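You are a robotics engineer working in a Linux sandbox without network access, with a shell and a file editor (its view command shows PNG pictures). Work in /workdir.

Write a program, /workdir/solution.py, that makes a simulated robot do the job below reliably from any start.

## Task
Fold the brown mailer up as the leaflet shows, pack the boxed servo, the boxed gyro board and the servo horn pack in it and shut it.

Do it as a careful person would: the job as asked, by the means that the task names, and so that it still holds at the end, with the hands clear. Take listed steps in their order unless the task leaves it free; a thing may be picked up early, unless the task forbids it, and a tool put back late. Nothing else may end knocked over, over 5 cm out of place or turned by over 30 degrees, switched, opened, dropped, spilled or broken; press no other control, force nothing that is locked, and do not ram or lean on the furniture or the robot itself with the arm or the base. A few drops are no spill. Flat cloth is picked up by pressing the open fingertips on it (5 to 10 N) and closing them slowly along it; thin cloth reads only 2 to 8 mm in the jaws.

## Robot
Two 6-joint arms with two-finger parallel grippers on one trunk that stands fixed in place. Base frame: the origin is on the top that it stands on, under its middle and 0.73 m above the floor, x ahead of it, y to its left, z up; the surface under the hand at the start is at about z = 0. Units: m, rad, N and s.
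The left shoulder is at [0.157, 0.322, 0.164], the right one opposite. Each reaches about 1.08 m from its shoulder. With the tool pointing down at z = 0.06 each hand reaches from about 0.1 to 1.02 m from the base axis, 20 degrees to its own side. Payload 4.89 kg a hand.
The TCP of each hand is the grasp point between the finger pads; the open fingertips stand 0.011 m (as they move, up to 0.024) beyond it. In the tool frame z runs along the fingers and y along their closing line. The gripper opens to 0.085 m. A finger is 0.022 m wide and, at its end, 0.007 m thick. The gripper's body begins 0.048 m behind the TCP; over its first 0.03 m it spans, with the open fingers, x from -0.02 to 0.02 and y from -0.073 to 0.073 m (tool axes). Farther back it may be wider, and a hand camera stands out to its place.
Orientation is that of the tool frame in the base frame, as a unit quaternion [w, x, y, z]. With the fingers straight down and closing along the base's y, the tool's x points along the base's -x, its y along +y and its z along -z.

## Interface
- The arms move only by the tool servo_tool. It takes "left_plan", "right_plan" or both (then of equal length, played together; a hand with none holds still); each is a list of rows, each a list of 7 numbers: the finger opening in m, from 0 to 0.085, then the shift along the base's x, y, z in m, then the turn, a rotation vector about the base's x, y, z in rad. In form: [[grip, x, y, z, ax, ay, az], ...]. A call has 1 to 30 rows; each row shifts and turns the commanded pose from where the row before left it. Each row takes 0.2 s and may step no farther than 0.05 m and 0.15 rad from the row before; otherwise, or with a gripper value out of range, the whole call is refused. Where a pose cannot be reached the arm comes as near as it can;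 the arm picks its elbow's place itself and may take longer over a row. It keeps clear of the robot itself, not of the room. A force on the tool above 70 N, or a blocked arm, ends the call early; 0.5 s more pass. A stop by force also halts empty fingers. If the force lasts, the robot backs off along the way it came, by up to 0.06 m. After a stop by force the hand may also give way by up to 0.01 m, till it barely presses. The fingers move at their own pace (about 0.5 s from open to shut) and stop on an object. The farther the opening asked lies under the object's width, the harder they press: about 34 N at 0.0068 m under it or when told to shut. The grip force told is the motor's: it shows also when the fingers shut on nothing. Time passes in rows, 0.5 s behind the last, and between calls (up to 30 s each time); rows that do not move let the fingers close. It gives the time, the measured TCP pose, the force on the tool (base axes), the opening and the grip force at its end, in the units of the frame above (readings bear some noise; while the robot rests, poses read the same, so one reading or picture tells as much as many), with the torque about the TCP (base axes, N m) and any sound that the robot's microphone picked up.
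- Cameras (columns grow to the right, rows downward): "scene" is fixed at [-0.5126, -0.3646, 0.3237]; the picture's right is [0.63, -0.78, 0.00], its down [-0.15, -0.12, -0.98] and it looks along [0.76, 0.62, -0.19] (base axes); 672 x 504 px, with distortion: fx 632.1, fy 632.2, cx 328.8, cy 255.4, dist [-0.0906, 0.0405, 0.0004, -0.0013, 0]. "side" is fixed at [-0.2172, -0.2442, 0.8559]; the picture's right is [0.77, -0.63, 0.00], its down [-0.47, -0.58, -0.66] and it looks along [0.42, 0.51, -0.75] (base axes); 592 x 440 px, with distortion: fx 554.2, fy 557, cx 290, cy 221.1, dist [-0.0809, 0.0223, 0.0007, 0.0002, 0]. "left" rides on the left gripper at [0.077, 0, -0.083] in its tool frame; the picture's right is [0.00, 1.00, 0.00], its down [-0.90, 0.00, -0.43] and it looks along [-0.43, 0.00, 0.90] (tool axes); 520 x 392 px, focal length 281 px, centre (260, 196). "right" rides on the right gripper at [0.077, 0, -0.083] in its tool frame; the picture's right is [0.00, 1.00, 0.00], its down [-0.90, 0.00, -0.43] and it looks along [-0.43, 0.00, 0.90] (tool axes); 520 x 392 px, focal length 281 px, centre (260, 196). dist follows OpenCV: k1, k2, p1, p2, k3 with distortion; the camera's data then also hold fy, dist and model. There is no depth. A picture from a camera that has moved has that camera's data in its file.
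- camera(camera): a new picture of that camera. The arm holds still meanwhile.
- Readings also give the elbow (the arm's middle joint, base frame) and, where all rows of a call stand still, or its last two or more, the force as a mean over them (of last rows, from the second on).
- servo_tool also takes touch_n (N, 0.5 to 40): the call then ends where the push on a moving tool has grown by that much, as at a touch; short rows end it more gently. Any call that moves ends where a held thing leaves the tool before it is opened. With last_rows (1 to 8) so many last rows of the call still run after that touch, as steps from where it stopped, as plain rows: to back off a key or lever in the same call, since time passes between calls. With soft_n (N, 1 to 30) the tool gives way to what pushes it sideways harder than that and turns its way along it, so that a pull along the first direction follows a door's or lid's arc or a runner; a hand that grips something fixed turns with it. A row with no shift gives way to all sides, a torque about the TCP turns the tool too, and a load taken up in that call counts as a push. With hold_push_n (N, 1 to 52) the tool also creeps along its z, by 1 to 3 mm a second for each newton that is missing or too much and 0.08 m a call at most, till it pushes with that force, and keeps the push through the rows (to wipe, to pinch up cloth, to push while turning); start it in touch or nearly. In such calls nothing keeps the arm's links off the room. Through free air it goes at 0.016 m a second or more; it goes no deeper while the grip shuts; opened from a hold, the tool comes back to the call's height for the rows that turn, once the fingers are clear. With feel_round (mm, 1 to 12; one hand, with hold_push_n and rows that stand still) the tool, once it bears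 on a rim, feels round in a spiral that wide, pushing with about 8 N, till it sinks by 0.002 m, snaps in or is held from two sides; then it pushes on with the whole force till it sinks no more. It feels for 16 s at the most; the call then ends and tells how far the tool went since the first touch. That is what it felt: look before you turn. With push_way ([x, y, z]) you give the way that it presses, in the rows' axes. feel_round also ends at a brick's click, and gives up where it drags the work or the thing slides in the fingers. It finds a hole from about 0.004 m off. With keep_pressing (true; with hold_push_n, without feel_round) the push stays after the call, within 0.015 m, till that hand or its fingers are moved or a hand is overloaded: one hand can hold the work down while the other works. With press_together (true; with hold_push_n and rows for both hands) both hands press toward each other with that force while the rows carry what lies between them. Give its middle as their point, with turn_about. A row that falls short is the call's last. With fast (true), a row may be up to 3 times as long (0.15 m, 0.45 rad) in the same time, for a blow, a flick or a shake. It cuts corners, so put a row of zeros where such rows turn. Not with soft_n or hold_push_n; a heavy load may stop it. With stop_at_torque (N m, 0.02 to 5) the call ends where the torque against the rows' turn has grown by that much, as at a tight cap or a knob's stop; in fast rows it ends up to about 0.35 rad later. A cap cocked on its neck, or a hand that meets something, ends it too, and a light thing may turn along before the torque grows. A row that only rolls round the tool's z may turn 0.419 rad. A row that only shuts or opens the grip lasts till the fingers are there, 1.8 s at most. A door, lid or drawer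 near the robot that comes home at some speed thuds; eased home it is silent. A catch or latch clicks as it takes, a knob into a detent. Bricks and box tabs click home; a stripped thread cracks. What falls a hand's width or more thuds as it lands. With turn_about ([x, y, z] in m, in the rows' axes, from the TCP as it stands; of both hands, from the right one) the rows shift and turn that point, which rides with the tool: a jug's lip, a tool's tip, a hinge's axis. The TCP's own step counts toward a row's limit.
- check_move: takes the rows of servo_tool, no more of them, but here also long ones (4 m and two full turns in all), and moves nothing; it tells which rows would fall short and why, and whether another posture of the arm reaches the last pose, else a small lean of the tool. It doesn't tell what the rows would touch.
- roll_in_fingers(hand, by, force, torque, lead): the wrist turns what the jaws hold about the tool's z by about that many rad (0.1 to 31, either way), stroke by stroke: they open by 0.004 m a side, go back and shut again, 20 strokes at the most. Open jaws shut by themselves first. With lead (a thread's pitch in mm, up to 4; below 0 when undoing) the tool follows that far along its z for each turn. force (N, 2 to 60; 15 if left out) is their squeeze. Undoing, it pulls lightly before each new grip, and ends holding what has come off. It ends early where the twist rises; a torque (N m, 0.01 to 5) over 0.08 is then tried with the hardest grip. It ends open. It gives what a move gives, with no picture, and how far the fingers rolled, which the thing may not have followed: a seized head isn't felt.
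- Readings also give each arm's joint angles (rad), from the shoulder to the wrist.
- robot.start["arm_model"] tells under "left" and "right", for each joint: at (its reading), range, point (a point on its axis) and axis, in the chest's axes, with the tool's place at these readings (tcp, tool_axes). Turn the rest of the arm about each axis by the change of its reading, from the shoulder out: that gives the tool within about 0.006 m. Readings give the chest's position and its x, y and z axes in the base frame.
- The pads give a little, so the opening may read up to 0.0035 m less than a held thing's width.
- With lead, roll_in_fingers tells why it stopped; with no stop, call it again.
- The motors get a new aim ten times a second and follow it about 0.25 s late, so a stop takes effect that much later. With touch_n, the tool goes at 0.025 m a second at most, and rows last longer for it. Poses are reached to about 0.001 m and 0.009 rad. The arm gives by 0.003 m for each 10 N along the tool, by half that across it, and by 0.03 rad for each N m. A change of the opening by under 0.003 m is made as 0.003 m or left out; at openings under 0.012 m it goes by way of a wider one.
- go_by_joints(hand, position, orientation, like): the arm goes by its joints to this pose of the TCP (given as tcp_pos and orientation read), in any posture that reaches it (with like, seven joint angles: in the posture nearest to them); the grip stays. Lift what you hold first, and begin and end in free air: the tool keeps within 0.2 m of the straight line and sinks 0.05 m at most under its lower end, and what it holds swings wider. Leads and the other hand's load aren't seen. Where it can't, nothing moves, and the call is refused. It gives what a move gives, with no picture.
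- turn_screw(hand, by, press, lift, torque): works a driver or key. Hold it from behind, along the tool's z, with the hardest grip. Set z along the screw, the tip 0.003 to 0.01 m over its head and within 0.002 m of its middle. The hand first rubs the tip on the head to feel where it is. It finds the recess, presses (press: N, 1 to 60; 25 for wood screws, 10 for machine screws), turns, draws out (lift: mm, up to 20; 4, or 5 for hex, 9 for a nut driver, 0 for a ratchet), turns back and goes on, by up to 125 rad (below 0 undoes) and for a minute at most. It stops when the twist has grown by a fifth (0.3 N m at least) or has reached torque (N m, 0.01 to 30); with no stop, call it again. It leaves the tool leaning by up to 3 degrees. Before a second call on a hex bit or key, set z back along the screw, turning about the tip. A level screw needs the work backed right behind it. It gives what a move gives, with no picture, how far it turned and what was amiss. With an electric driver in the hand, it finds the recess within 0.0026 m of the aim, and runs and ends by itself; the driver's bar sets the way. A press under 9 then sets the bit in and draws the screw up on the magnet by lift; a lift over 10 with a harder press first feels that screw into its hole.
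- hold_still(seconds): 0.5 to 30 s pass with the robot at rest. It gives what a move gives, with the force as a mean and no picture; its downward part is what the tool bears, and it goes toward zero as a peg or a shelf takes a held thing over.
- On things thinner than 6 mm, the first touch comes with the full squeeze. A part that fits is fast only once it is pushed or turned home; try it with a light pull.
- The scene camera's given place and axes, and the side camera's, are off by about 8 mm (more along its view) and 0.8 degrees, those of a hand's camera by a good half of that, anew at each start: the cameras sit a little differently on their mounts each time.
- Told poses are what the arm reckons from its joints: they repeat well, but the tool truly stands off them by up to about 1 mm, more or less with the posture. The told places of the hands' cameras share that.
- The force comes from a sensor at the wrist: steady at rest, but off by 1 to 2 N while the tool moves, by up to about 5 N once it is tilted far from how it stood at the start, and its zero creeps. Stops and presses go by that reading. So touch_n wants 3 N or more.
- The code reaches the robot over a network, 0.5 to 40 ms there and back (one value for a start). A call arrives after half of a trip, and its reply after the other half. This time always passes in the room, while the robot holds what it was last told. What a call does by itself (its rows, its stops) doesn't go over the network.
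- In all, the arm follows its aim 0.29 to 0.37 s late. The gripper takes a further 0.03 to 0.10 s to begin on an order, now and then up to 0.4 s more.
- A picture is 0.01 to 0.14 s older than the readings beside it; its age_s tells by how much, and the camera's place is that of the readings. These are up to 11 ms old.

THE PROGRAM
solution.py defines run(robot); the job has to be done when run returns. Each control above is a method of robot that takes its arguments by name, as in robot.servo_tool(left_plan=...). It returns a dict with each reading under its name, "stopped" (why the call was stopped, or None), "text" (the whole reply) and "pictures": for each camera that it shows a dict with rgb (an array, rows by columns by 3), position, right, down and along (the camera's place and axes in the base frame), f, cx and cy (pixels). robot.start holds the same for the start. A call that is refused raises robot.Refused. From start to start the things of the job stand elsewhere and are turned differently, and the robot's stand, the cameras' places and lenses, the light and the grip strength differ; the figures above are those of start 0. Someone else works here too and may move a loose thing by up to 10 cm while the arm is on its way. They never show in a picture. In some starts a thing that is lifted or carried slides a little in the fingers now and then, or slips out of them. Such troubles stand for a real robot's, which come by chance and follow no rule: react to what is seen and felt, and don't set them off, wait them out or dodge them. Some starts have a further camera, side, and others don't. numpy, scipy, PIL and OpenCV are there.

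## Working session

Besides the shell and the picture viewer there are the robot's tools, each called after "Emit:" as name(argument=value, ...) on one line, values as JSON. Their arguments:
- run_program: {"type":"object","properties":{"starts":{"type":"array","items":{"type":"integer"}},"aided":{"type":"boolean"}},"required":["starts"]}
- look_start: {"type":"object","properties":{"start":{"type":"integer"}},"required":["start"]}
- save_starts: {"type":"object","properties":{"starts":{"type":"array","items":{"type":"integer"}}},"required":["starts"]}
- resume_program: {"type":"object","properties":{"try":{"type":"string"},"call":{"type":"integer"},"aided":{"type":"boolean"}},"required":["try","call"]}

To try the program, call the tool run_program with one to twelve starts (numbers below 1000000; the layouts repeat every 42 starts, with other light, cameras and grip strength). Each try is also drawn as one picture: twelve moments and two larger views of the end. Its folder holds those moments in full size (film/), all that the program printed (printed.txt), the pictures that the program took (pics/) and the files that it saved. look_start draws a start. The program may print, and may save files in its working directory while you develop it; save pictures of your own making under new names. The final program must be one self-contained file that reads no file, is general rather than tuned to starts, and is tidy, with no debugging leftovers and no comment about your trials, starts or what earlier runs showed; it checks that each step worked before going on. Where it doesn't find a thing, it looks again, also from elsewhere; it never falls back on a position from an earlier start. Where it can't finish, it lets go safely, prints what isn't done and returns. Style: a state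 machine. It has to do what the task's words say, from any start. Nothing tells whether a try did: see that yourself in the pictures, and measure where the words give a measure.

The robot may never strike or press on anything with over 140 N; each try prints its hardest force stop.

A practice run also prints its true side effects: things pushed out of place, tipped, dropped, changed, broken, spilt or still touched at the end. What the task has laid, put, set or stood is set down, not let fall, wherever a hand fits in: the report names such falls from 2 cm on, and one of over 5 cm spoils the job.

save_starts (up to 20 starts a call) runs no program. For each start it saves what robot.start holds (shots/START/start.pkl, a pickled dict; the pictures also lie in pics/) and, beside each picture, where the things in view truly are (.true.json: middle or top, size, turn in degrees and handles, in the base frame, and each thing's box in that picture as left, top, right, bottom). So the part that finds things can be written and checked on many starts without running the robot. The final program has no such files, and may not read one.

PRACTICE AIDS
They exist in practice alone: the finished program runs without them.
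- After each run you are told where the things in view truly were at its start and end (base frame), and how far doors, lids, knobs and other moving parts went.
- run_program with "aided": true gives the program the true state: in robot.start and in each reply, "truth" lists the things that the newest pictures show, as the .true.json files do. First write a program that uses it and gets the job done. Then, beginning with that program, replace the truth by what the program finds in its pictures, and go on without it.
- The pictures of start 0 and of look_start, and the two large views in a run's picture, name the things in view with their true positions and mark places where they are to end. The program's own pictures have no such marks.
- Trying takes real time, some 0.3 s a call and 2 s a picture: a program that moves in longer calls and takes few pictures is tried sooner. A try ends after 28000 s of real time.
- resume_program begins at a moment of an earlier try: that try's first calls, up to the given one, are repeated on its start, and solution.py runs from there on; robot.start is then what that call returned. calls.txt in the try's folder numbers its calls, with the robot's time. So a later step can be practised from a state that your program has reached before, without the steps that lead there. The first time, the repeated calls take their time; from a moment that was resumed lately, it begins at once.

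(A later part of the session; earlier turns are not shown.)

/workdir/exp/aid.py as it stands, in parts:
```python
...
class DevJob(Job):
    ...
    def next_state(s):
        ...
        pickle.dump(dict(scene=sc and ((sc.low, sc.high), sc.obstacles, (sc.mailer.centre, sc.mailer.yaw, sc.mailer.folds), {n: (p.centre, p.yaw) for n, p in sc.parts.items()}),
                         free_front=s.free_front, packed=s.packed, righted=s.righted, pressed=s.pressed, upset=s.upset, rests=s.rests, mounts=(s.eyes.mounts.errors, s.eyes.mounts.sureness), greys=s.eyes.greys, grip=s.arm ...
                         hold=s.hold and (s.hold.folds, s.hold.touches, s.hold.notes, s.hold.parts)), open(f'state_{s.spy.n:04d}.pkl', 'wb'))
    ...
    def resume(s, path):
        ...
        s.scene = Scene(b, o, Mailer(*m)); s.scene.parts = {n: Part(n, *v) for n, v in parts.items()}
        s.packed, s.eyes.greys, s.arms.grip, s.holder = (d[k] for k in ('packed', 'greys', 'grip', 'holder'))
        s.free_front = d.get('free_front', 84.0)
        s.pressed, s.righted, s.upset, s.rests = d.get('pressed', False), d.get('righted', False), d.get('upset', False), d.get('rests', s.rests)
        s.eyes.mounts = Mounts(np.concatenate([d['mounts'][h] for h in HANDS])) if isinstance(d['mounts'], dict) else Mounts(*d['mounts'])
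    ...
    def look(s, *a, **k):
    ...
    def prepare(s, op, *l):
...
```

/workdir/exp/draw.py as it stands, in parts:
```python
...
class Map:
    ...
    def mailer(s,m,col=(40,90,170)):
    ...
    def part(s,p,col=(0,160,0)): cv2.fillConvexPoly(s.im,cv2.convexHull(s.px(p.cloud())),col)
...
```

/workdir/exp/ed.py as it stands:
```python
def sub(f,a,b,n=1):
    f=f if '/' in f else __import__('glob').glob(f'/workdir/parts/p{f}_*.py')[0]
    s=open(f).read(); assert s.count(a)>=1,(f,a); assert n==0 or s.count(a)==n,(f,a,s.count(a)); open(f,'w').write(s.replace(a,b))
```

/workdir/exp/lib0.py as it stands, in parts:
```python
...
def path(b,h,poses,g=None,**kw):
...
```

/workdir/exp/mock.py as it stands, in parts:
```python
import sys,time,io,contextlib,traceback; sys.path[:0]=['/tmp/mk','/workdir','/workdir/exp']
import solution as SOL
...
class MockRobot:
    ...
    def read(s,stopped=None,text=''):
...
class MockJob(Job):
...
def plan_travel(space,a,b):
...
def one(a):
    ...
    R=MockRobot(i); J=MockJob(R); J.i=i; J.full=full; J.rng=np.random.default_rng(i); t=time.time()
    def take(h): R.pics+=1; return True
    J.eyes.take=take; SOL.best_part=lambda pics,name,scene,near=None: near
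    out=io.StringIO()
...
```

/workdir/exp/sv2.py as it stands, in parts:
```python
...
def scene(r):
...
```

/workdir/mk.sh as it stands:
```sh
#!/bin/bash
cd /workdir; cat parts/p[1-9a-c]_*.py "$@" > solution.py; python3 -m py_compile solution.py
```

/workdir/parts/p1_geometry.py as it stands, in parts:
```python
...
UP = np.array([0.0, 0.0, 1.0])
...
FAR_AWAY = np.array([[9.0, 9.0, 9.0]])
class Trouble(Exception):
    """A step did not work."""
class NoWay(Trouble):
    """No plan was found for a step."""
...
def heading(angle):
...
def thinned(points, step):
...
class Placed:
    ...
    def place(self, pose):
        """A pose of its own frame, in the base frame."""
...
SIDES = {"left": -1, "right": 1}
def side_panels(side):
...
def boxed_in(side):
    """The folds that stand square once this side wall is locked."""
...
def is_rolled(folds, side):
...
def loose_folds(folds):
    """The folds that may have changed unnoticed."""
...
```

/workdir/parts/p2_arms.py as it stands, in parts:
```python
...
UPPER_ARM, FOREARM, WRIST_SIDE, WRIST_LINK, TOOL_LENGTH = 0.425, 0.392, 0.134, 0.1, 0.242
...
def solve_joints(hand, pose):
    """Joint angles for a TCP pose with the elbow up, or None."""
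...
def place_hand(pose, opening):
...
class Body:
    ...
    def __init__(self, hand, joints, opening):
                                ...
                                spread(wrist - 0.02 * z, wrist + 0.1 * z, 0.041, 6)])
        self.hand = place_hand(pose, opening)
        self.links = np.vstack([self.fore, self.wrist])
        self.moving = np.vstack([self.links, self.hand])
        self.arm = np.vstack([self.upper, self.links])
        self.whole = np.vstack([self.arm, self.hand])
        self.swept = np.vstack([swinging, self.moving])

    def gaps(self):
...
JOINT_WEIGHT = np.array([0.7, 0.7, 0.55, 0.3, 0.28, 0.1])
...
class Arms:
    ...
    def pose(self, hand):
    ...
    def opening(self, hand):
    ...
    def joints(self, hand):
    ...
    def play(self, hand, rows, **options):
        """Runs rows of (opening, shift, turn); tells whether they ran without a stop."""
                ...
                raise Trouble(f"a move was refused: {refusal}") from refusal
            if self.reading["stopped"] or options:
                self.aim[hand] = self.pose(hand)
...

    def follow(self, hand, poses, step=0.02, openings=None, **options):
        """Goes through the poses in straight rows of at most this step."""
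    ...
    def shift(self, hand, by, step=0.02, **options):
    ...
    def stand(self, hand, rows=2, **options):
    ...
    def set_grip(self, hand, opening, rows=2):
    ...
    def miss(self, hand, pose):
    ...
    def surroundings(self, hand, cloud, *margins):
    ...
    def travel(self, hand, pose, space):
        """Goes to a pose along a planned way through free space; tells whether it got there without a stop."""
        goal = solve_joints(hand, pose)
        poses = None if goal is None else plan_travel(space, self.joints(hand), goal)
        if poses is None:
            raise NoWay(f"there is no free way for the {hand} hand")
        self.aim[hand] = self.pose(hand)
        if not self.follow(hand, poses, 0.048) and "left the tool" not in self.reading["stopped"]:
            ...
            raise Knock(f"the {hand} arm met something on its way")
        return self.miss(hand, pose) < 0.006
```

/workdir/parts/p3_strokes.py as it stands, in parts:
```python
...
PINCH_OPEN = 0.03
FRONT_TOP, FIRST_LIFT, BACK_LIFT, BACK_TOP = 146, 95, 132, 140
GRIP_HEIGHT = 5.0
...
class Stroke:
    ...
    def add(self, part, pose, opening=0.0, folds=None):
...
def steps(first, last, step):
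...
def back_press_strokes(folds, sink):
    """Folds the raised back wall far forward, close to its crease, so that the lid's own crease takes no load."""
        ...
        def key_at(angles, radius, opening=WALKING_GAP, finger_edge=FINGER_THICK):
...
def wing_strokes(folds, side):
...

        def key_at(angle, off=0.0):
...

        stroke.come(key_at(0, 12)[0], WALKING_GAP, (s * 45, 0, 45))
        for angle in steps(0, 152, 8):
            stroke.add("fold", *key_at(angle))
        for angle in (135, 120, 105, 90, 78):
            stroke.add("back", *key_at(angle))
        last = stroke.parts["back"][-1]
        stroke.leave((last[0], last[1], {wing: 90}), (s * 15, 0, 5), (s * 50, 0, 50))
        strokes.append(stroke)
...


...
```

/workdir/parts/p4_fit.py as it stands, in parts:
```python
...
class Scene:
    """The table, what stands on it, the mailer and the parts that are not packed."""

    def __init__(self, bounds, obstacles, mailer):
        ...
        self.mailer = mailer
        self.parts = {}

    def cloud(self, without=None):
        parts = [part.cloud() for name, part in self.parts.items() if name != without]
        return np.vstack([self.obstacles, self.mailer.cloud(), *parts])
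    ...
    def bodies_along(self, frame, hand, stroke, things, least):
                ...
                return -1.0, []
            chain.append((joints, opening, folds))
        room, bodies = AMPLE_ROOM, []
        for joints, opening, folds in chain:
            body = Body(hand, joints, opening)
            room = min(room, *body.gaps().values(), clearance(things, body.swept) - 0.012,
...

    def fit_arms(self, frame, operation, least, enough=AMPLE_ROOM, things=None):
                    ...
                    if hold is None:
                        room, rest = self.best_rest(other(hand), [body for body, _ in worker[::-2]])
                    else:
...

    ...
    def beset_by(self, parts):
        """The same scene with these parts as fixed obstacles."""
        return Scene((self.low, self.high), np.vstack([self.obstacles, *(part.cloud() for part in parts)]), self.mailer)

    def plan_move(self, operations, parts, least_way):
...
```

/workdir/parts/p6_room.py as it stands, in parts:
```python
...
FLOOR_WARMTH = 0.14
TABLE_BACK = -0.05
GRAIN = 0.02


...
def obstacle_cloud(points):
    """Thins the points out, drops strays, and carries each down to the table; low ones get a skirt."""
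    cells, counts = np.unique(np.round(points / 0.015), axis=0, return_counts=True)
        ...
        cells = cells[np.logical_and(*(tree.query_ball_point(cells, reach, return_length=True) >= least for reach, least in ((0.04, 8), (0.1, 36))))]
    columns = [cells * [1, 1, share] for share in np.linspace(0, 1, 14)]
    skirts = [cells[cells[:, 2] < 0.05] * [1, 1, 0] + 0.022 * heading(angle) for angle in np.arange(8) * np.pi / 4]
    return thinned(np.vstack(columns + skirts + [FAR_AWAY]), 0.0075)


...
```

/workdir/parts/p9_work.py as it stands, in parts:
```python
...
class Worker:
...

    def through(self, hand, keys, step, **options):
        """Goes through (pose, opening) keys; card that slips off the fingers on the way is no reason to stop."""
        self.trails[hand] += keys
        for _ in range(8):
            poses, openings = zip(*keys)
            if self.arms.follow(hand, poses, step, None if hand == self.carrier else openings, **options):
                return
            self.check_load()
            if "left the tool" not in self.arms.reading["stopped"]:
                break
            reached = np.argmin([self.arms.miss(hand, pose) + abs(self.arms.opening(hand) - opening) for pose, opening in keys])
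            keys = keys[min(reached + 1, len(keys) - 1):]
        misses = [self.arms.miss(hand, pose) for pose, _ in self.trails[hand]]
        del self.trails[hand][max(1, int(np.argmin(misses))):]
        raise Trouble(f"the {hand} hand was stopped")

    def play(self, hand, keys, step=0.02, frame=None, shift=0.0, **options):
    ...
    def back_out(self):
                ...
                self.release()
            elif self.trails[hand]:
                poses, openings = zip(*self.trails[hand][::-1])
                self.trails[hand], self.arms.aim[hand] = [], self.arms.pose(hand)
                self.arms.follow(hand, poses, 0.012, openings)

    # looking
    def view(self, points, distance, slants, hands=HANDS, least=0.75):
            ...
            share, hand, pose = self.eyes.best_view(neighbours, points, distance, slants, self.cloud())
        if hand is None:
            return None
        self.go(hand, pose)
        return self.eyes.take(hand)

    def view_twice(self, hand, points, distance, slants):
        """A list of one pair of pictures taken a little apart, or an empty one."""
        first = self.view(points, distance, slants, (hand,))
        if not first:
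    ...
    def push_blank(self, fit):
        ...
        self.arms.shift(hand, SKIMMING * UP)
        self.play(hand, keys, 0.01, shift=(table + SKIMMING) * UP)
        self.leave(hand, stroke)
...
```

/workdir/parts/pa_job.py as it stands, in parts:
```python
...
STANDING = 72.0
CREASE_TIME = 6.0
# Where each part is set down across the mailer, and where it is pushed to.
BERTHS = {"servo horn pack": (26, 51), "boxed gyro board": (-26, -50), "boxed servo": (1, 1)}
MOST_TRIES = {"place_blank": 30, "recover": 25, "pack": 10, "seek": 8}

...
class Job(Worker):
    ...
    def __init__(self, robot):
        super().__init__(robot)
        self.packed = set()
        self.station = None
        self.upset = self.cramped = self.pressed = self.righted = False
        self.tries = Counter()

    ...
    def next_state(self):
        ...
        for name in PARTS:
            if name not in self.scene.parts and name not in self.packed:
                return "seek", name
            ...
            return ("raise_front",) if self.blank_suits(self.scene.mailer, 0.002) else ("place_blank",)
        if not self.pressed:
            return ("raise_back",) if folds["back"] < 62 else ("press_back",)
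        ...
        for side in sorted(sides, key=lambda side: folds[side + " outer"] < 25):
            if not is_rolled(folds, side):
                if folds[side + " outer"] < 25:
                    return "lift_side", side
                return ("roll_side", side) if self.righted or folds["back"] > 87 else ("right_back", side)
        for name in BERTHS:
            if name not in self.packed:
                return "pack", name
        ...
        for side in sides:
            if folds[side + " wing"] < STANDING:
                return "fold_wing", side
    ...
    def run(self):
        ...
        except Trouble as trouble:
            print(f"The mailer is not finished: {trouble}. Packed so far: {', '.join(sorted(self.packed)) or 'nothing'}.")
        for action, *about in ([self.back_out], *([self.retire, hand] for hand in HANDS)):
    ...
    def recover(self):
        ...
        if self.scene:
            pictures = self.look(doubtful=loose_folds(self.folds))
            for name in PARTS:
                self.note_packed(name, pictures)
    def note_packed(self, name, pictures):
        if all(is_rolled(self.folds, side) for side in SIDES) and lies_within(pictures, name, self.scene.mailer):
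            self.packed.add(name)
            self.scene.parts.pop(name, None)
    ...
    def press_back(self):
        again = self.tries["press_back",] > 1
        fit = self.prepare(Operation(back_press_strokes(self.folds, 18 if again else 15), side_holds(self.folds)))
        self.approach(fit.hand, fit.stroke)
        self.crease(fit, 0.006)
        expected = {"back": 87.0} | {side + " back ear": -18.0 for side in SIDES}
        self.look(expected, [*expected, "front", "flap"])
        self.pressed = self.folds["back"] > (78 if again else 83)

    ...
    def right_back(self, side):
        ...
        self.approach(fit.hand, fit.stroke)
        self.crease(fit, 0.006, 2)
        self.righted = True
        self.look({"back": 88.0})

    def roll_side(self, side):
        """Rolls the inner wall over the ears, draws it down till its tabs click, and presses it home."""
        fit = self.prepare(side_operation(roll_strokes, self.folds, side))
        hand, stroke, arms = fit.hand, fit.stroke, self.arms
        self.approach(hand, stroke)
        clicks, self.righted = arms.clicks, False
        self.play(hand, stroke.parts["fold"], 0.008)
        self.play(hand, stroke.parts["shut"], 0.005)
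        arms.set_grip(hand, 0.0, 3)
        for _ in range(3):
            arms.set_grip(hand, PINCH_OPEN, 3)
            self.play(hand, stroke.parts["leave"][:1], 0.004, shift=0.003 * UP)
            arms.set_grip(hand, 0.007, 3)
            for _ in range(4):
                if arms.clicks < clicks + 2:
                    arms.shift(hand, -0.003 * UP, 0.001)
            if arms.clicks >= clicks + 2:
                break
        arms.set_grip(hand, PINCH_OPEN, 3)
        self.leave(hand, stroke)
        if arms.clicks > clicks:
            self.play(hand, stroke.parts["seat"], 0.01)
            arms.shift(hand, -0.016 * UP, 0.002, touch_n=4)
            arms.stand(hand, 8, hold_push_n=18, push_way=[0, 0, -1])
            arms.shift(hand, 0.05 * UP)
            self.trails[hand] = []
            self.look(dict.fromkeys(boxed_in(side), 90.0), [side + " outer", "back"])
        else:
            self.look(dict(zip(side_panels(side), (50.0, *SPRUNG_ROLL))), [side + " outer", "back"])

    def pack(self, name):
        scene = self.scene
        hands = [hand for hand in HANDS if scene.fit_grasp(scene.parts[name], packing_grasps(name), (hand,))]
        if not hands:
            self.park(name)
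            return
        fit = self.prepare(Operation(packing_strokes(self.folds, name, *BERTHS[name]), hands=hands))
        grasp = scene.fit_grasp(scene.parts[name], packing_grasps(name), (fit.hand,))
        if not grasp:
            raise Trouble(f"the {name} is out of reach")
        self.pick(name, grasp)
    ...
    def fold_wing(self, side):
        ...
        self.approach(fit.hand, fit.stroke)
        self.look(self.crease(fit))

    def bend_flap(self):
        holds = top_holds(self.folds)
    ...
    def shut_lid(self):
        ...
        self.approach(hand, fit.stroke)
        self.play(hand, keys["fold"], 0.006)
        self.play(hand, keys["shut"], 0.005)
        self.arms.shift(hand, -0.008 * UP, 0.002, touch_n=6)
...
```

```bash
cd /workdir; cp -r parts parts_060; cat > /tmp/ed1.py <<'E'
import sys; sys.path.insert(0,'/workdir/exp')
from ed import sub
# arm model
sub('2','''        self.hand = place_hand(pose, opening)
        self.links = np.vstack([self.fore, self.wrist])
        self.moving = np.vstack([self.links, self.hand])
        self.arm = np.vstack([self.upper, self.links])
        self.whole = np.vstack([self.arm, self.hand])
        self.swept = np.vstack([swinging, self.moving])
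''','''        bend = end + WRIST_SIDE * aside
        housings = [(*end, 0.058), (*(bend + 0.17 * (bend - wrist)), 0.044)]
        self.hand = place_hand(pose, opening)
        self.links = np.vstack([self.fore, self.wrist])
        self.moving = np.vstack([self.links, self.hand])
        self.arm = np.vstack([self.upper, self.links, housings])
        self.whole = np.vstack([self.upper, self.moving])
        self.swept = np.vstack([swinging, self.moving, housings])
''')
sub('2','''            if self.reading["stopped"] or options:''','''            if self.reading["stopped"] or "hold_push_n" in options:''')
sub('2','''        """Goes to a pose along a planned way through free space; tells whether it got there without a stop."""
        goal = solve_joints(hand, pose)
        poses = None if goal is None else plan_travel(space, self.joints(hand), goal)
        if poses is None:
            raise NoWay(f"there is no free way for the {hand} hand")
''','''        """Goes toward a pose along a planned way through free space, if there is one; tells whether it set out."""
        goal = solve_joints(hand, pose)
        poses = None if goal is None else plan_travel(space, self.joints(hand), goal)
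        if poses is None:
            return False
''')
sub('2','''        return self.miss(hand, pose) < 0.006
''','''        return True
''')
# planning
sub('4','''[body for body, _ in worker[::-2]]''','''[body for body, _ in worker[:0:-2] + worker[:1]]''')
sub('4','''        self.parts = {}

''','''        self.parts = {}
        self.barred = []

''')
sub('4','''            chain.append((joints, opening, folds))
''','''            chain.append((joints, opening, folds))
        if any(name == hand and np.linalg.norm((chain[0][0] - joints) * JOINT_WEIGHT) < 0.05 for name, joints in self.barred):
            return -1.0, []
''')
sub('4','''        return Scene((self.low, self.high), np.vstack([self.obstacles, *(part.cloud() for part in parts)]), self.mailer)
''','''        scene = Scene((self.low, self.high), np.vstack([self.obstacles, *(part.cloud() for part in parts)]), self.mailer)
        scene.barred = self.barred
        return scene
''')
sub('4','''    """The table, what stands on it, the mailer and the parts that are not packed."""''','''    """The table, what stands on it, the mailer, the parts that are not packed and the postures found out of reach."""''')
sub('6','''    """Thins the points out, drops strays, and carries each down to the table; low ones get a skirt."""''',
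 '''    """Thins the points out, drops strays, and carries all but the pole's clamp down to the table; low ones get a skirt."""''')
sub('6','''    columns = [cells * [1, 1, share] for share in np.linspace(0, 1, 14)]
    skirts = [cells[cells[:, 2] < 0.05] * [1, 1, 0] + 0.022 * heading(angle) for angle in np.arange(8) * np.pi / 4]
    return thinned(np.vstack(columns + skirts + [FAR_AWAY]), 0.0075)''','''    loose = cells[np.linalg.norm(cells[:, :2] - CLAMP, axis=1) > 0.075]
    columns = [loose * [1, 1, share] for share in np.linspace(0, 1, 14)]
    skirts = [loose[loose[:, 2] < 0.05] * [1, 1, 0] + 0.022 * heading(angle) for angle in np.arange(8) * np.pi / 4]
    return thinned(np.vstack([cells, *columns, *skirts, FAR_AWAY]), 0.0075)''')
sub('6','''TABLE_BACK = -0.05
''','''TABLE_BACK = -0.05
CLAMP = (-0.09, 0.0)
''')
# strokes
sub('3','''        for angle in steps(0, 152, 8):
            stroke.add("fold", *key_at(angle))
        for angle in (135, 120, 105, 90, 78):''','''        for angle in steps(0, WING_TOP, 8):
            stroke.add("fold", *key_at(angle))
        for angle in (140, 125, 110, 95, 82):''')
sub('3','''(last[0], last[1], {wing: 90})''','''(last[0], last[1], {wing: 93})''')
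sub('3','''FRONT_TOP, FIRST_LIFT, BACK_LIFT, BACK_TOP = 146, 95, 132, 140''','''FRONT_TOP, FIRST_LIFT, BACK_LIFT, BACK_TOP, WING_TOP = 146, 95, 132, 140, 160''')
# worker
sub('9','''        for _ in range(3):
            arrived = self.arms.travel(hand, pose, self.arms.surroundings(hand, self.cloud(), *margins))
            self.check_load()
            if arrived:
                return
        raise Trouble(f"the {hand} hand did not get to its place")
''','''        for _ in range(3):
            if not self.arms.travel(hand, pose, self.arms.surroundings(hand, self.cloud(), *margins)):
                break
            self.check_load()
            if self.arms.miss(hand, pose) < 0.006:
                return
        if self.scene and (joints := solve_joints(hand, pose)) is not None:
            self.scene.barred.append((hand, joints))
        raise NoWay(f"there is no free way for the {hand} hand")
''')
sub('9','''    def through(self, hand, keys, step, **options):
        """Goes through (pose, opening) keys; card that slips off the fingers on the way is no reason to stop."""
        self.trails[hand] += keys
        for _ in range(8):
            poses, openings = zip(*keys)
            if self.arms.follow(hand, poses, step, None if hand == self.carrier else openings, **options):
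                return
            self.check_load()
            if "left the tool" not in self.arms.reading["stopped"]:
                break
            reached = np.argmin([self.arms.miss(hand, pose) + abs(self.arms.opening(hand) - opening) for pose, opening in keys])
            keys = keys[min(reached + 1, len(keys) - 1):]
        misses = [self.arms.miss(hand, pose) for pose, _ in self.trails[hand]]
        del self.trails[hand][max(1, int(np.argmin(misses))):]
        raise Trouble(f"the {hand} hand was stopped")
''','''    def pass_keys(self, hand, keys, step, **options):
        """Goes through (pose, opening) keys and tells how many it passed; card that slips off the fingers does not stop it."""
        passed = 0
        for _ in range(8):
            poses, openings = zip(*keys[passed:])
            if self.arms.follow(hand, poses, step, None if hand == self.carrier else openings, **options):
                return len(keys)
            self.check_load()
            passed += int(np.argmin([self.arms.miss(hand, pose) + abs(self.arms.opening(hand) - opening) for pose, opening in keys[passed:]]))
            if "left the tool" not in self.arms.reading["stopped"]:
                break
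            passed = min(passed + 1, len(keys) - 1)
        return passed

    def through(self, hand, keys, step, **options):
        """Goes through keys, and keeps them as the trail by which the hand can get out again."""
        self.trails[hand] = self.trails[hand] or keys[:1]
        passed = self.pass_keys(hand, keys, step, **options)
        self.trails[hand] += keys[:passed]
        if passed < len(keys):
            raise Trouble(f"the {hand} hand was stopped")
''')
sub('9','''            elif self.trails[hand]:
                poses, openings = zip(*self.trails[hand][::-1])
                self.trails[hand], self.arms.aim[hand] = [], self.arms.pose(hand)
                self.arms.follow(hand, poses, 0.012, openings)
''','''            elif trail := self.trails[hand]:
                del trail[len(trail) - self.pass_keys(hand, trail[::-1], 0.012):]
                if trail:
                    raise Trouble(f"the {hand} hand is stuck")
''')
sub('9','''        if hand is None:
            return None
        self.go(hand, pose)
        return self.eyes.take(hand)
''','''        if hand is None:
            return None
        try:
            self.go(hand, pose)
        except NoWay:
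            return None
        return self.eyes.take(hand)
''')
sub('9','''shift=(table + SKIMMING) * UP)''','''shift=(table + SKIMMING) * UP, touch_n=25)''')
# job
sub('a','''        self.packed = set()
        self.station = None
        self.upset = self.cramped = self.pressed = self.righted = False
''','''        self.done = set()
        self.station = None
        self.upset = self.cramped = False
        self.rightings = 0
        self.clicks = Counter()
''')
sub('a','''            if name not in self.scene.parts and name not in self.packed:''','''            if name not in self.scene.parts and name not in self.done:''')
sub('a','''        if not self.pressed:''','''        if "back" not in self.done:''')
sub('a','''            if not is_rolled(folds, side):
                if folds[side + " outer"] < 25:
                    return "lift_side", side
                return ("roll_side", side) if self.righted or folds["back"] > 87 else ("right_back", side)
        for name in BERTHS:
            if name not in self.packed:''','''            if side + " wall" not in self.done:
                if folds[side + " outer"] < 25:
                    return "lift_side", side
                upright = folds["back"] > (87, 86, 84.5, 0)[self.rightings] and not is_rolled(folds, side)
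                return ("roll_side", side) if upright or (self.rightings and is_rolled(folds, side)) else ("right_back", side)
        for name in BERTHS:
            if name not in self.done:''')
sub('a','''            if folds[side + " wing"] < STANDING:''','''            if side + " wing" not in self.done or folds[side + " wing"] < 82:''')
sub('a','''Packed so far: {', '.join(sorted(self.packed)) or 'nothing'}.")''','''Done so far: {', '.join(sorted(self.done)) or 'nothing'}.")''')
sub('a','''            self.packed.add(name)''','''            self.done.add(name)''')
sub('a','''MOST_TRIES = {"place_blank": 30, "recover": 25, "pack": 10, "seek": 8}''','''MOST_TRIES = {"place_blank": 30, "recover": 25, "right_back": 15, "pack": 10, "seek": 8}''')
sub('a','''        again = self.tries["press_back",] > 1
        fit = self.prepare(Operation(back_press_strokes(self.folds, 18 if again else 15), side_holds(self.folds)))''','''        count = self.tries["press_back",]
        fit = self.prepare(Operation(back_press_strokes(self.folds, 20 if count == 1 else 22), side_holds(self.folds)))''')
sub('a','''        expected = {"back": 87.0} | {side + " back ear": -18.0 for side in SIDES}
        self.look(expected, [*expected, "front", "flap"])
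        self.pressed = self.folds["back"] > (78 if again else 83)''','''        expected = {"back": 89.0, "front": 80.0} | {side + " back ear": -20.0 for side in SIDES}
        self.look(expected, [*expected, "flap"])
        if self.folds["back"] > (88, 86, 80)[min(count, 3) - 1]:
            self.done.add("back")''')
sub('a','''        self.crease(fit, 0.006, 2)
        self.righted = True
        self.look({"back": 88.0})''','''        self.crease(fit, 0.006, 2 + 4 * self.rightings)
        self.rightings += 1
        self.look({"back": 87.0}, ["back", side + " wing"])''')
old=open('/workdir/parts/pa_job.py').read(); a=old.index('    def roll_side('); b=old.index('    def pack(')
new='''    def roll_side(self, side):
        """Rolls the inner wall over the ears, draws it down till its tabs click, and presses it home."""
        fit = self.prepare(side_operation(roll_strokes, self.folds, side))
        hand, stroke, arms = fit.hand, fit.stroke, self.arms
        self.approach(hand, stroke)
        if not is_rolled(self.folds, side):
            self.clicks[side] = arms.clicks
        self.rightings = 0

        def clicks():
            return arms.clicks - self.clicks[side]

        self.play(hand, stroke.parts["fold"], 0.008)
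        self.play(hand, stroke.parts["shut"], 0.005)
        arms.set_grip(hand, 0.0, 3)
        for _ in range(3):
            arms.set_grip(hand, PINCH_OPEN, 3)
            self.play(hand, stroke.parts["leave"][:1], 0.004, shift=0.003 * UP)
            arms.set_grip(hand, 0.007, 3)
            for _ in range(4):
                if clicks() < TABS:
                    arms.shift(hand, -0.003 * UP, 0.001)
            if clicks() >= TABS:
                break
        arms.set_grip(hand, PINCH_OPEN, 3)
        self.leave(hand, stroke)
        if not clicks():
            self.look(dict(zip(side_panels(side), (50.0, *SPRUNG_ROLL))), [side + " outer", "back", side + " wing"])
            if not is_rolled(self.folds, side):
                return
            self.go(hand, self.scene.mailer.place(stroke.parts["leave"][-1][0]))
        self.play(hand, stroke.parts["seat"], 0.01)
        arms.shift(hand, -0.016 * UP, 0.002, touch_n=4)
        arms.stand(hand, 8, hold_push_n=20, push_way=[0, 0, -1])
        if clicks() < TABS:
            arms.stand(hand, 10, hold_push_n=32, push_way=[0, 0, -1])
        arms.shift(hand, 0.05 * UP)
        self.trails[hand] = []
        self.look(dict.fromkeys(boxed_in(side), 90.0), [side + " outer", "back"])
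        self.tries["seat", side] += 1
        if is_rolled(self.folds, side) and clicks() + self.tries["seat", side] > TABS:
            self.done.add(side + " wall")

'''
open('/workdir/parts/pa_job.py','w').write(old[:a]+new+old[b:])
sub('a','''CREASE_TIME = 6.0
''','''CREASE_TIME = 6.0
TABS = 2
''')
sub('a','''        self.look(self.crease(fit))
''','''        self.look(self.crease(fit))
        self.done.add(side + " wing")
''')
sub('a','''        self.play(hand, keys["fold"], 0.006)
        self.play(hand, keys["shut"], 0.005)''','''        self.play(hand, keys["fold"], 0.005, touch_n=35)
        self.play(hand, keys["shut"], 0.005, touch_n=35)''')
sub('a','''            pictures = self.look(doubtful=loose_folds(self.folds))
''','''            unlocked = [side + " outer" for side in SIDES if side + " wall" not in self.done and is_rolled(self.folds, side)]
            pictures = self.look(doubtful=unlocked + loose_folds(self.folds))
''')
# dev
sub('/workdir/exp/aid.py','''packed=s.packed, righted=s.righted, pressed=s.pressed,''','''done=s.done, rightings=s.rightings,''')
sub('/workdir/exp/aid.py','''s.packed, s.eyes.greys, s.arms.grip, s.holder = (d[k] for k in ('packed', 'greys', 'grip', 'holder'))''','''s.eyes.greys, s.arms.grip, s.holder = (d[k] for k in ('greys', 'grip', 'holder'))
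        s.done = d['done'] if 'done' in d else d['packed'] | ({'back'} if d['pressed'] else set()) | {x + ' wall' for x in SIDES if is_rolled(m[2], x)}''')
sub('/workdir/exp/aid.py','''s.pressed, s.righted, s.upset, s.rests = d.get('pressed', False), d.get('righted', False),''','''s.rightings, s.upset, s.rests = d.get('rightings', int(d.get('righted', 0))),''')
E
python3 /tmp/ed1.py && ./mk.sh && python3 -c "import solution" && grep -n "packed\|pressed\|righted\|travel" exp/mock.py; cat exp/mock.py | head -90
```

```text
41:    def note_packed(s,name,pics):
42:        if name not in s.scene.parts: s.packed.add(name)
57:_pt=SOL.plan_travel; CUR=[0,0]
58:def plan_travel(space,a,b):
61:        import pickle; CUR[1]+=1; pickle.dump((space.hand,space.opening,space.neighbour.joints,space.neighbour.hand,space.tree.data,space.margin,a,b),open(f'/tmp/travel_{CUR[0]}_{CUR[1]}_{"ok" if r else "no"}.pkl','wb'))
63:SOL.plan_travel=plan_travel
import sys,time,io,contextlib,traceback; sys.path[:0]=['/tmp/mk','/workdir','/workdir/exp']
import solution as SOL
from pl import *
from common import start
class MockRobot:
    Refused=KeyError
    def __init__(s,i):
        st=start(i); s.start={k:v for k,v in st.items() if k!='pictures'}; a=Arms(s); s.p={h:a.pose(h) for h in HANDS}; s.w={h:0.085 for h in HANDS}; s.t=0; s.calls=0; s.pics=0; s.F={h:0 for h in HANDS}; s.q={}
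    def read(s,stopped=None,text=''):
        r={'t':s.t,'stopped':stopped,'text':text}; s.calls+=1
        for h in HANDS:
            q=solve_joints(h,s.p[h]); assert q is not None,('IK',h,s.p[h])
            x,y,z,w=Rotation.from_matrix(s.p[h][1]).as_quat()
            r.update({h+'_tcp_pos':s.p[h][0],h+'_orientation':[w,x,y,z],h+'_opening':s.w[h] or 0.003,h+'_finger_force':10,h+'_wrist_force':[0,0,s.F[h]],h+'_joint angles':np.insert(q,2,0)})
        return r
    def hold_still(s,seconds): s.t+=seconds; return s.read()
    def servo_tool(s,left_plan=None,right_plan=None,touch_n=None,hold_push_n=None,push_way=None,keep_pressing=False):
        h='left' if left_plan else 'right'; plan=left_plan or right_plan; assert 1<=len(plan)<=30; went=0; s.t+=0.5; s.F[h]=30*keep_pressing
        for row in plan:
            assert 0<=row[0]<=0.085 and np.linalg.norm(row[1:4])<=0.05 and np.linalg.norm(row[4:])<=0.15,row
            s.p[h]=(s.p[h][0]+row[1:4],turn(row[4:])@s.p[h][1]); s.w[h]=row[0]; s.t+=0.2; went+=np.linalg.norm(row[1:4])
            q=solve_joints(h,s.p[h]); assert q is not None,('IK row',h,np.round(s.q.get(h,0),2))
            if h in s.q and np.abs(q-s.q[h]).max()>0.6: print('  JUMP',h,np.round(s.q[h],2),np.round(q,2))
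            s.q[h]=q
            if np.linalg.norm(row[1:4])>0.02 and other(h) in s.q:
                B=Body(h,q,row[0]); g=gap(B.whole,Body(other(h),s.q[other(h)],s.w[other(h)]).whole)
                if g<0.003: print('  ARMS',round(g*1000,-1))
            if touch_n and went>0.008: return s.read('touch')
        if hold_push_n and push_way[2]==0: s.p[h]=(s.p[h][0]+0.009*np.array(push_way),s.p[h][1])
        return s.read(text='heard: click, click' if row[0]==0.007 else '')
class MockJob(Job):
    def survey(s,slants):
        for hand in HANDS: s.arms.shift(hand,max(0.0,CLEAR_HEIGHT-s.arms.aim[hand][0][2])*UP,0.045)
        for hand in HANDS[::-1] if s.full else ():
            if not s.view_twice(hand,BEHIND_SHOULDERS[hand],0.42,FROM_AROUND): print('  NO VIEW behind',hand)
            for spot in SURVEY[hand]:
                if not s.view_twice(hand,np.array([*spot,0.0])+0.28*PATCH,SURVEY_HEIGHT,slants): print('  NO VIEW',hand,spot)
        if 'survey' in sys.argv: raise KeyError('surveyed')
        s.scene=scene_of(s.i)
    def glance(s,hand): s.arms.robot.pics+=1
    def note_packed(s,name,pics):
        if name not in s.scene.parts: s.packed.add(name)
    def look(s,ex=None,doubtful=()):
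        ex=ex or {}; m=s.scene.mailer; d=np.zeros(3)
        if not any(m.folds.values()) and not ex: d=s.rng.normal(size=3)*[0.008,0.008,0.06]
        m=s.scene.mailer=Mailer(m.centre[:2]+d[:2],m.yaw+d[2],m.folds|ex)
        for k,sl in enumerate([FROM_ABOVE,from_aside(m,45,135),from_aside(m,225,315)][:1 if is_flat(m.folds) else 3] if s.full else ()):
            h=s.holder
            if not s.view(m.cloud()[::8],0.42,sl,least=0.5 if k else 0.75): print('  NO VIEW',k)
            if h and not s.holder: print('  [let go for view',k)
    def carry(s,*ops,**k):
        t=time.time(); Job.carry(s,*ops,**k); print(f'  carried {ps(s.scene.mailer)} {time.time()-t:.0f}s')
    def park(s,name,busy=FAR_AWAY):
        t=time.time(); Job.park(s,name,busy); print(f'  parked {name[-5:]} {ps(s.scene.parts[name])} {time.time()-t:.0f}s')
    def prepare(s,op,*l):
        f=Job.prepare(s,op,*l); print(f'  [{f.hand[0]}{op.strokes.index(f.stroke)} {f.room*1000:.0f} {ps(s.scene.mailer)}]'); return f
_pt=SOL.plan_travel; CUR=[0,0]
def plan_travel(space,a,b):
    t=time.time(); r=_pt(space,a,b)
    if r is None or time.time()-t>5:
        import pickle; CUR[1]+=1; pickle.dump((space.hand,space.opening,space.neighbour.joints,space.neighbour.hand,space.tree.data,space.margin,a,b),open(f'/tmp/travel_{CUR[0]}_{CUR[1]}_{"ok" if r else "no"}.pkl','wb'))
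    return r
SOL.plan_travel=plan_travel
def one(a):
    CUR[0]=a[0]
    i,full=a
    R=MockRobot(i); J=MockJob(R); J.i=i; J.full=full; J.rng=np.random.default_rng(i); t=time.time()
    def take(h): R.pics+=1; return True
    J.eyes.take=take; SOL.best_part=lambda pics,name,scene,near=None: near
    out=io.StringIO()
    with contextlib.redirect_stdout(out):
        try: J.run()
        except Exception: traceback.print_exc(file=out)
    txt=out.getvalue(); open(f'/tmp/mock_{i}.txt','w').write(txt)
    L=txt.split('\n'); bad=[l.strip() for l in L if l.startswith('  ') and not l.startswith(('  [','  carried','  parked','  File','   '))]
    return f"{i} cpu {time.time()-t:.0f} sim {R.t:.0f} calls {R.calls} pics {R.pics} push {txt.count('place_blank')} park {txt.count('parked')} carry {txt.count('carried')} | {L[-2][:120]} {dict(Counter(bad))}"
if __name__=='__main__':
    from multiprocessing import Pool
    full='full' in sys.argv; ids=[int(a) for a in sys.argv[1:] if a.isdigit()] or range(42)
    for o in Pool(1 if "one" in sys.argv else 2).imap(one,[(i,full) for i in ids]): print(o[:900],flush=True)
```

```bash
cd /workdir && wc -l parts/*.py && cat mock.sh mk.sh && cat exp/mock.py
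```

```text
   253 parts/p1_geometry.py
   365 parts/p2_arms.py
   480 parts/p3_strokes.py
   296 parts/p4_fit.py
    91 parts/p5_pictures.py
   129 parts/p6_room.py
   285 parts/p7_find.py
    97 parts/p8_eyes.py
   371 parts/p9_work.py
   329 parts/pa_job.py
  2696 total
#!/bin/bash
# builds a copy without dev files and runs the mock on it in the background
cd /workdir; mkdir -p /tmp/mk; cat parts/p[1-9a-c]_*.py > /tmp/mk/solution.py
OMP_NUM_THREADS=1 nohup nice -n 15 python3 exp/mock.py "$@" > /tmp/mock_all.txt 2>&1 &
#!/bin/bash
cd /workdir; cat parts/p[1-9a-c]_*.py "$@" > solution.py; python3 -m py_compile solution.py
import sys,time,io,contextlib,traceback; sys.path[:0]=['/tmp/mk','/workdir','/workdir/exp']
import solution as SOL
from pl import *
from common import start
class MockRobot:
    Refused=KeyError
    def __init__(s,i):
        st=start(i); s.start={k:v for k,v in st.items() if k!='pictures'}; a=Arms(s); s.p={h:a.pose(h) for h in HANDS}; s.w={h:0.085 for h in HANDS}; s.t=0; s.calls=0; s.pics=0; s.F={h:0 for h in HANDS}; s.q={}
    def read(s,stopped=None,text=''):
        r={'t':s.t,'stopped':stopped,'text':text}; s.calls+=1
        for h in HANDS:
            q=solve_joints(h,s.p[h]); assert q is not None,('IK',h,s.p[h])
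            x,y,z,w=Rotation.from_matrix(s.p[h][1]).as_quat()
            r.update({h+'_tcp_pos':s.p[h][0],h+'_orientation':[w,x,y,z],h+'_opening':s.w[h] or 0.003,h+'_finger_force':10,h+'_wrist_force':[0,0,s.F[h]],h+'_joint angles':np.insert(q,2,0)})
        return r
    def hold_still(s,seconds): s.t+=seconds; return s.read()
    def servo_tool(s,left_plan=None,right_plan=None,touch_n=None,hold_push_n=None,push_way=None,keep_pressing=False):
        h='left' if left_plan else 'right'; plan=left_plan or right_plan; assert 1<=len(plan)<=30; went=0; s.t+=0.5; s.F[h]=30*keep_pressing
        for row in plan:
            assert 0<=row[0]<=0.085 and np.linalg.norm(row[1:4])<=0.05 and np.linalg.norm(row[4:])<=0.15,row
            s.p[h]=(s.p[h][0]+row[1:4],turn(row[4:])@s.p[h][1]); s.w[h]=row[0]; s.t+=0.2; went+=np.linalg.norm(row[1:4])
            q=solve_joints(h,s.p[h]); assert q is not None,('IK row',h,np.round(s.q.get(h,0),2))
            if h in s.q and np.abs(q-s.q[h]).max()>0.6: print('  JUMP',h,np.round(s.q[h],2),np.round(q,2))
            s.q[h]=q
            if np.linalg.norm(row[1:4])>0.02 and other(h) in s.q:
                B=Body(h,q,row[0]); g=gap(B.whole,Body(other(h),s.q[other(h)],s.w[other(h)]).whole)
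                if g<0.003: print('  ARMS',round(g*1000,-1))
            if touch_n and went>0.008: return s.read('touch')
        if hold_push_n and push_way[2]==0: s.p[h]=(s.p[h][0]+0.009*np.array(push_way),s.p[h][1])
        return s.read(text='heard: click, click' if row[0]==0.007 else '')
class MockJob(Job):
    def survey(s,slants):
        for hand in HANDS: s.arms.shift(hand,max(0.0,CLEAR_HEIGHT-s.arms.aim[hand][0][2])*UP,0.045)
        for hand in HANDS[::-1] if s.full else ():
            if not s.view_twice(hand,BEHIND_SHOULDERS[hand],0.42,FROM_AROUND): print('  NO VIEW behind',hand)
            for spot in SURVEY[hand]:
                if not s.view_twice(hand,np.array([*spot,0.0])+0.28*PATCH,SURVEY_HEIGHT,slants): print('  NO VIEW',hand,spot)
        if 'survey' in sys.argv: raise KeyError('surveyed')
        s.scene=scene_of(s.i)
    def glance(s,hand): s.arms.robot.pics+=1
    def note_packed(s,name,pics):
        if name not in s.scene.parts: s.packed.add(name)
    def look(s,ex=None,doubtful=()):
        ex=ex or {}; m=s.scene.mailer; d=np.zeros(3)
        if not any(m.folds.values()) and not ex: d=s.rng.normal(size=3)*[0.008,0.008,0.06]
        m=s.scene.mailer=Mailer(m.centre[:2]+d[:2],m.yaw+d[2],m.folds|ex)
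        for k,sl in enumerate([FROM_ABOVE,from_aside(m,45,135),from_aside(m,225,315)][:1 if is_flat(m.folds) else 3] if s.full else ()):
            h=s.holder
            if not s.view(m.cloud()[::8],0.42,sl,least=0.5 if k else 0.75): print('  NO VIEW',k)
            if h and not s.holder: print('  [let go for view',k)
    def carry(s,*ops,**k):
        t=time.time(); Job.carry(s,*ops,**k); print(f'  carried {ps(s.scene.mailer)} {time.time()-t:.0f}s')
    def park(s,name,busy=FAR_AWAY):
        t=time.time(); Job.park(s,name,busy); print(f'  parked {name[-5:]} {ps(s.scene.parts[name])} {time.time()-t:.0f}s')
    def prepare(s,op,*l):
        f=Job.prepare(s,op,*l); print(f'  [{f.hand[0]}{op.strokes.index(f.stroke)} {f.room*1000:.0f} {ps(s.scene.mailer)}]'); return f
_pt=SOL.plan_travel; CUR=[0,0]
def plan_travel(space,a,b):
    t=time.time(); r=_pt(space,a,b)
    if r is None or time.time()-t>5:
        import pickle; CUR[1]+=1; pickle.dump((space.hand,space.opening,space.neighbour.joints,space.neighbour.hand,space.tree.data,space.margin,a,b),open(f'/tmp/travel_{CUR[0]}_{CUR[1]}_{"ok" if r else "no"}.pkl','wb'))
    return r
SOL.plan_travel=plan_travel
def one(a):
    CUR[0]=a[0]
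    i,full=a
    R=MockRobot(i); J=MockJob(R); J.i=i; J.full=full; J.rng=np.random.default_rng(i); t=time.time()
    def take(h): R.pics+=1; return True
    J.eyes.take=take; SOL.best_part=lambda pics,name,scene,near=None: near
    out=io.StringIO()
    with contextlib.redirect_stdout(out):
        try: J.run()
        except Exception: traceback.print_exc(file=out)
    txt=out.getvalue(); open(f'/tmp/mock_{i}.txt','w').write(txt)
    L=txt.split('\n'); bad=[l.strip() for l in L if l.startswith('  ') and not l.startswith(('  [','  carried','  parked','  File','   '))]
    return f"{i} cpu {time.time()-t:.0f} sim {R.t:.0f} calls {R.calls} pics {R.pics} push {txt.count('place_blank')} park {txt.count('parked')} carry {txt.count('carried')} | {L[-2][:120]} {dict(Counter(bad))}"
if __name__=='__main__':
    from multiprocessing import Pool
    full='full' in sys.argv; ids=[int(a) for a in sys.argv[1:] if a.isdigit()] or range(42)
    for o in Pool(1 if "one" in sys.argv else 2).imap(one,[(i,full) for i in ids]): print(o[:900],flush=True)
```

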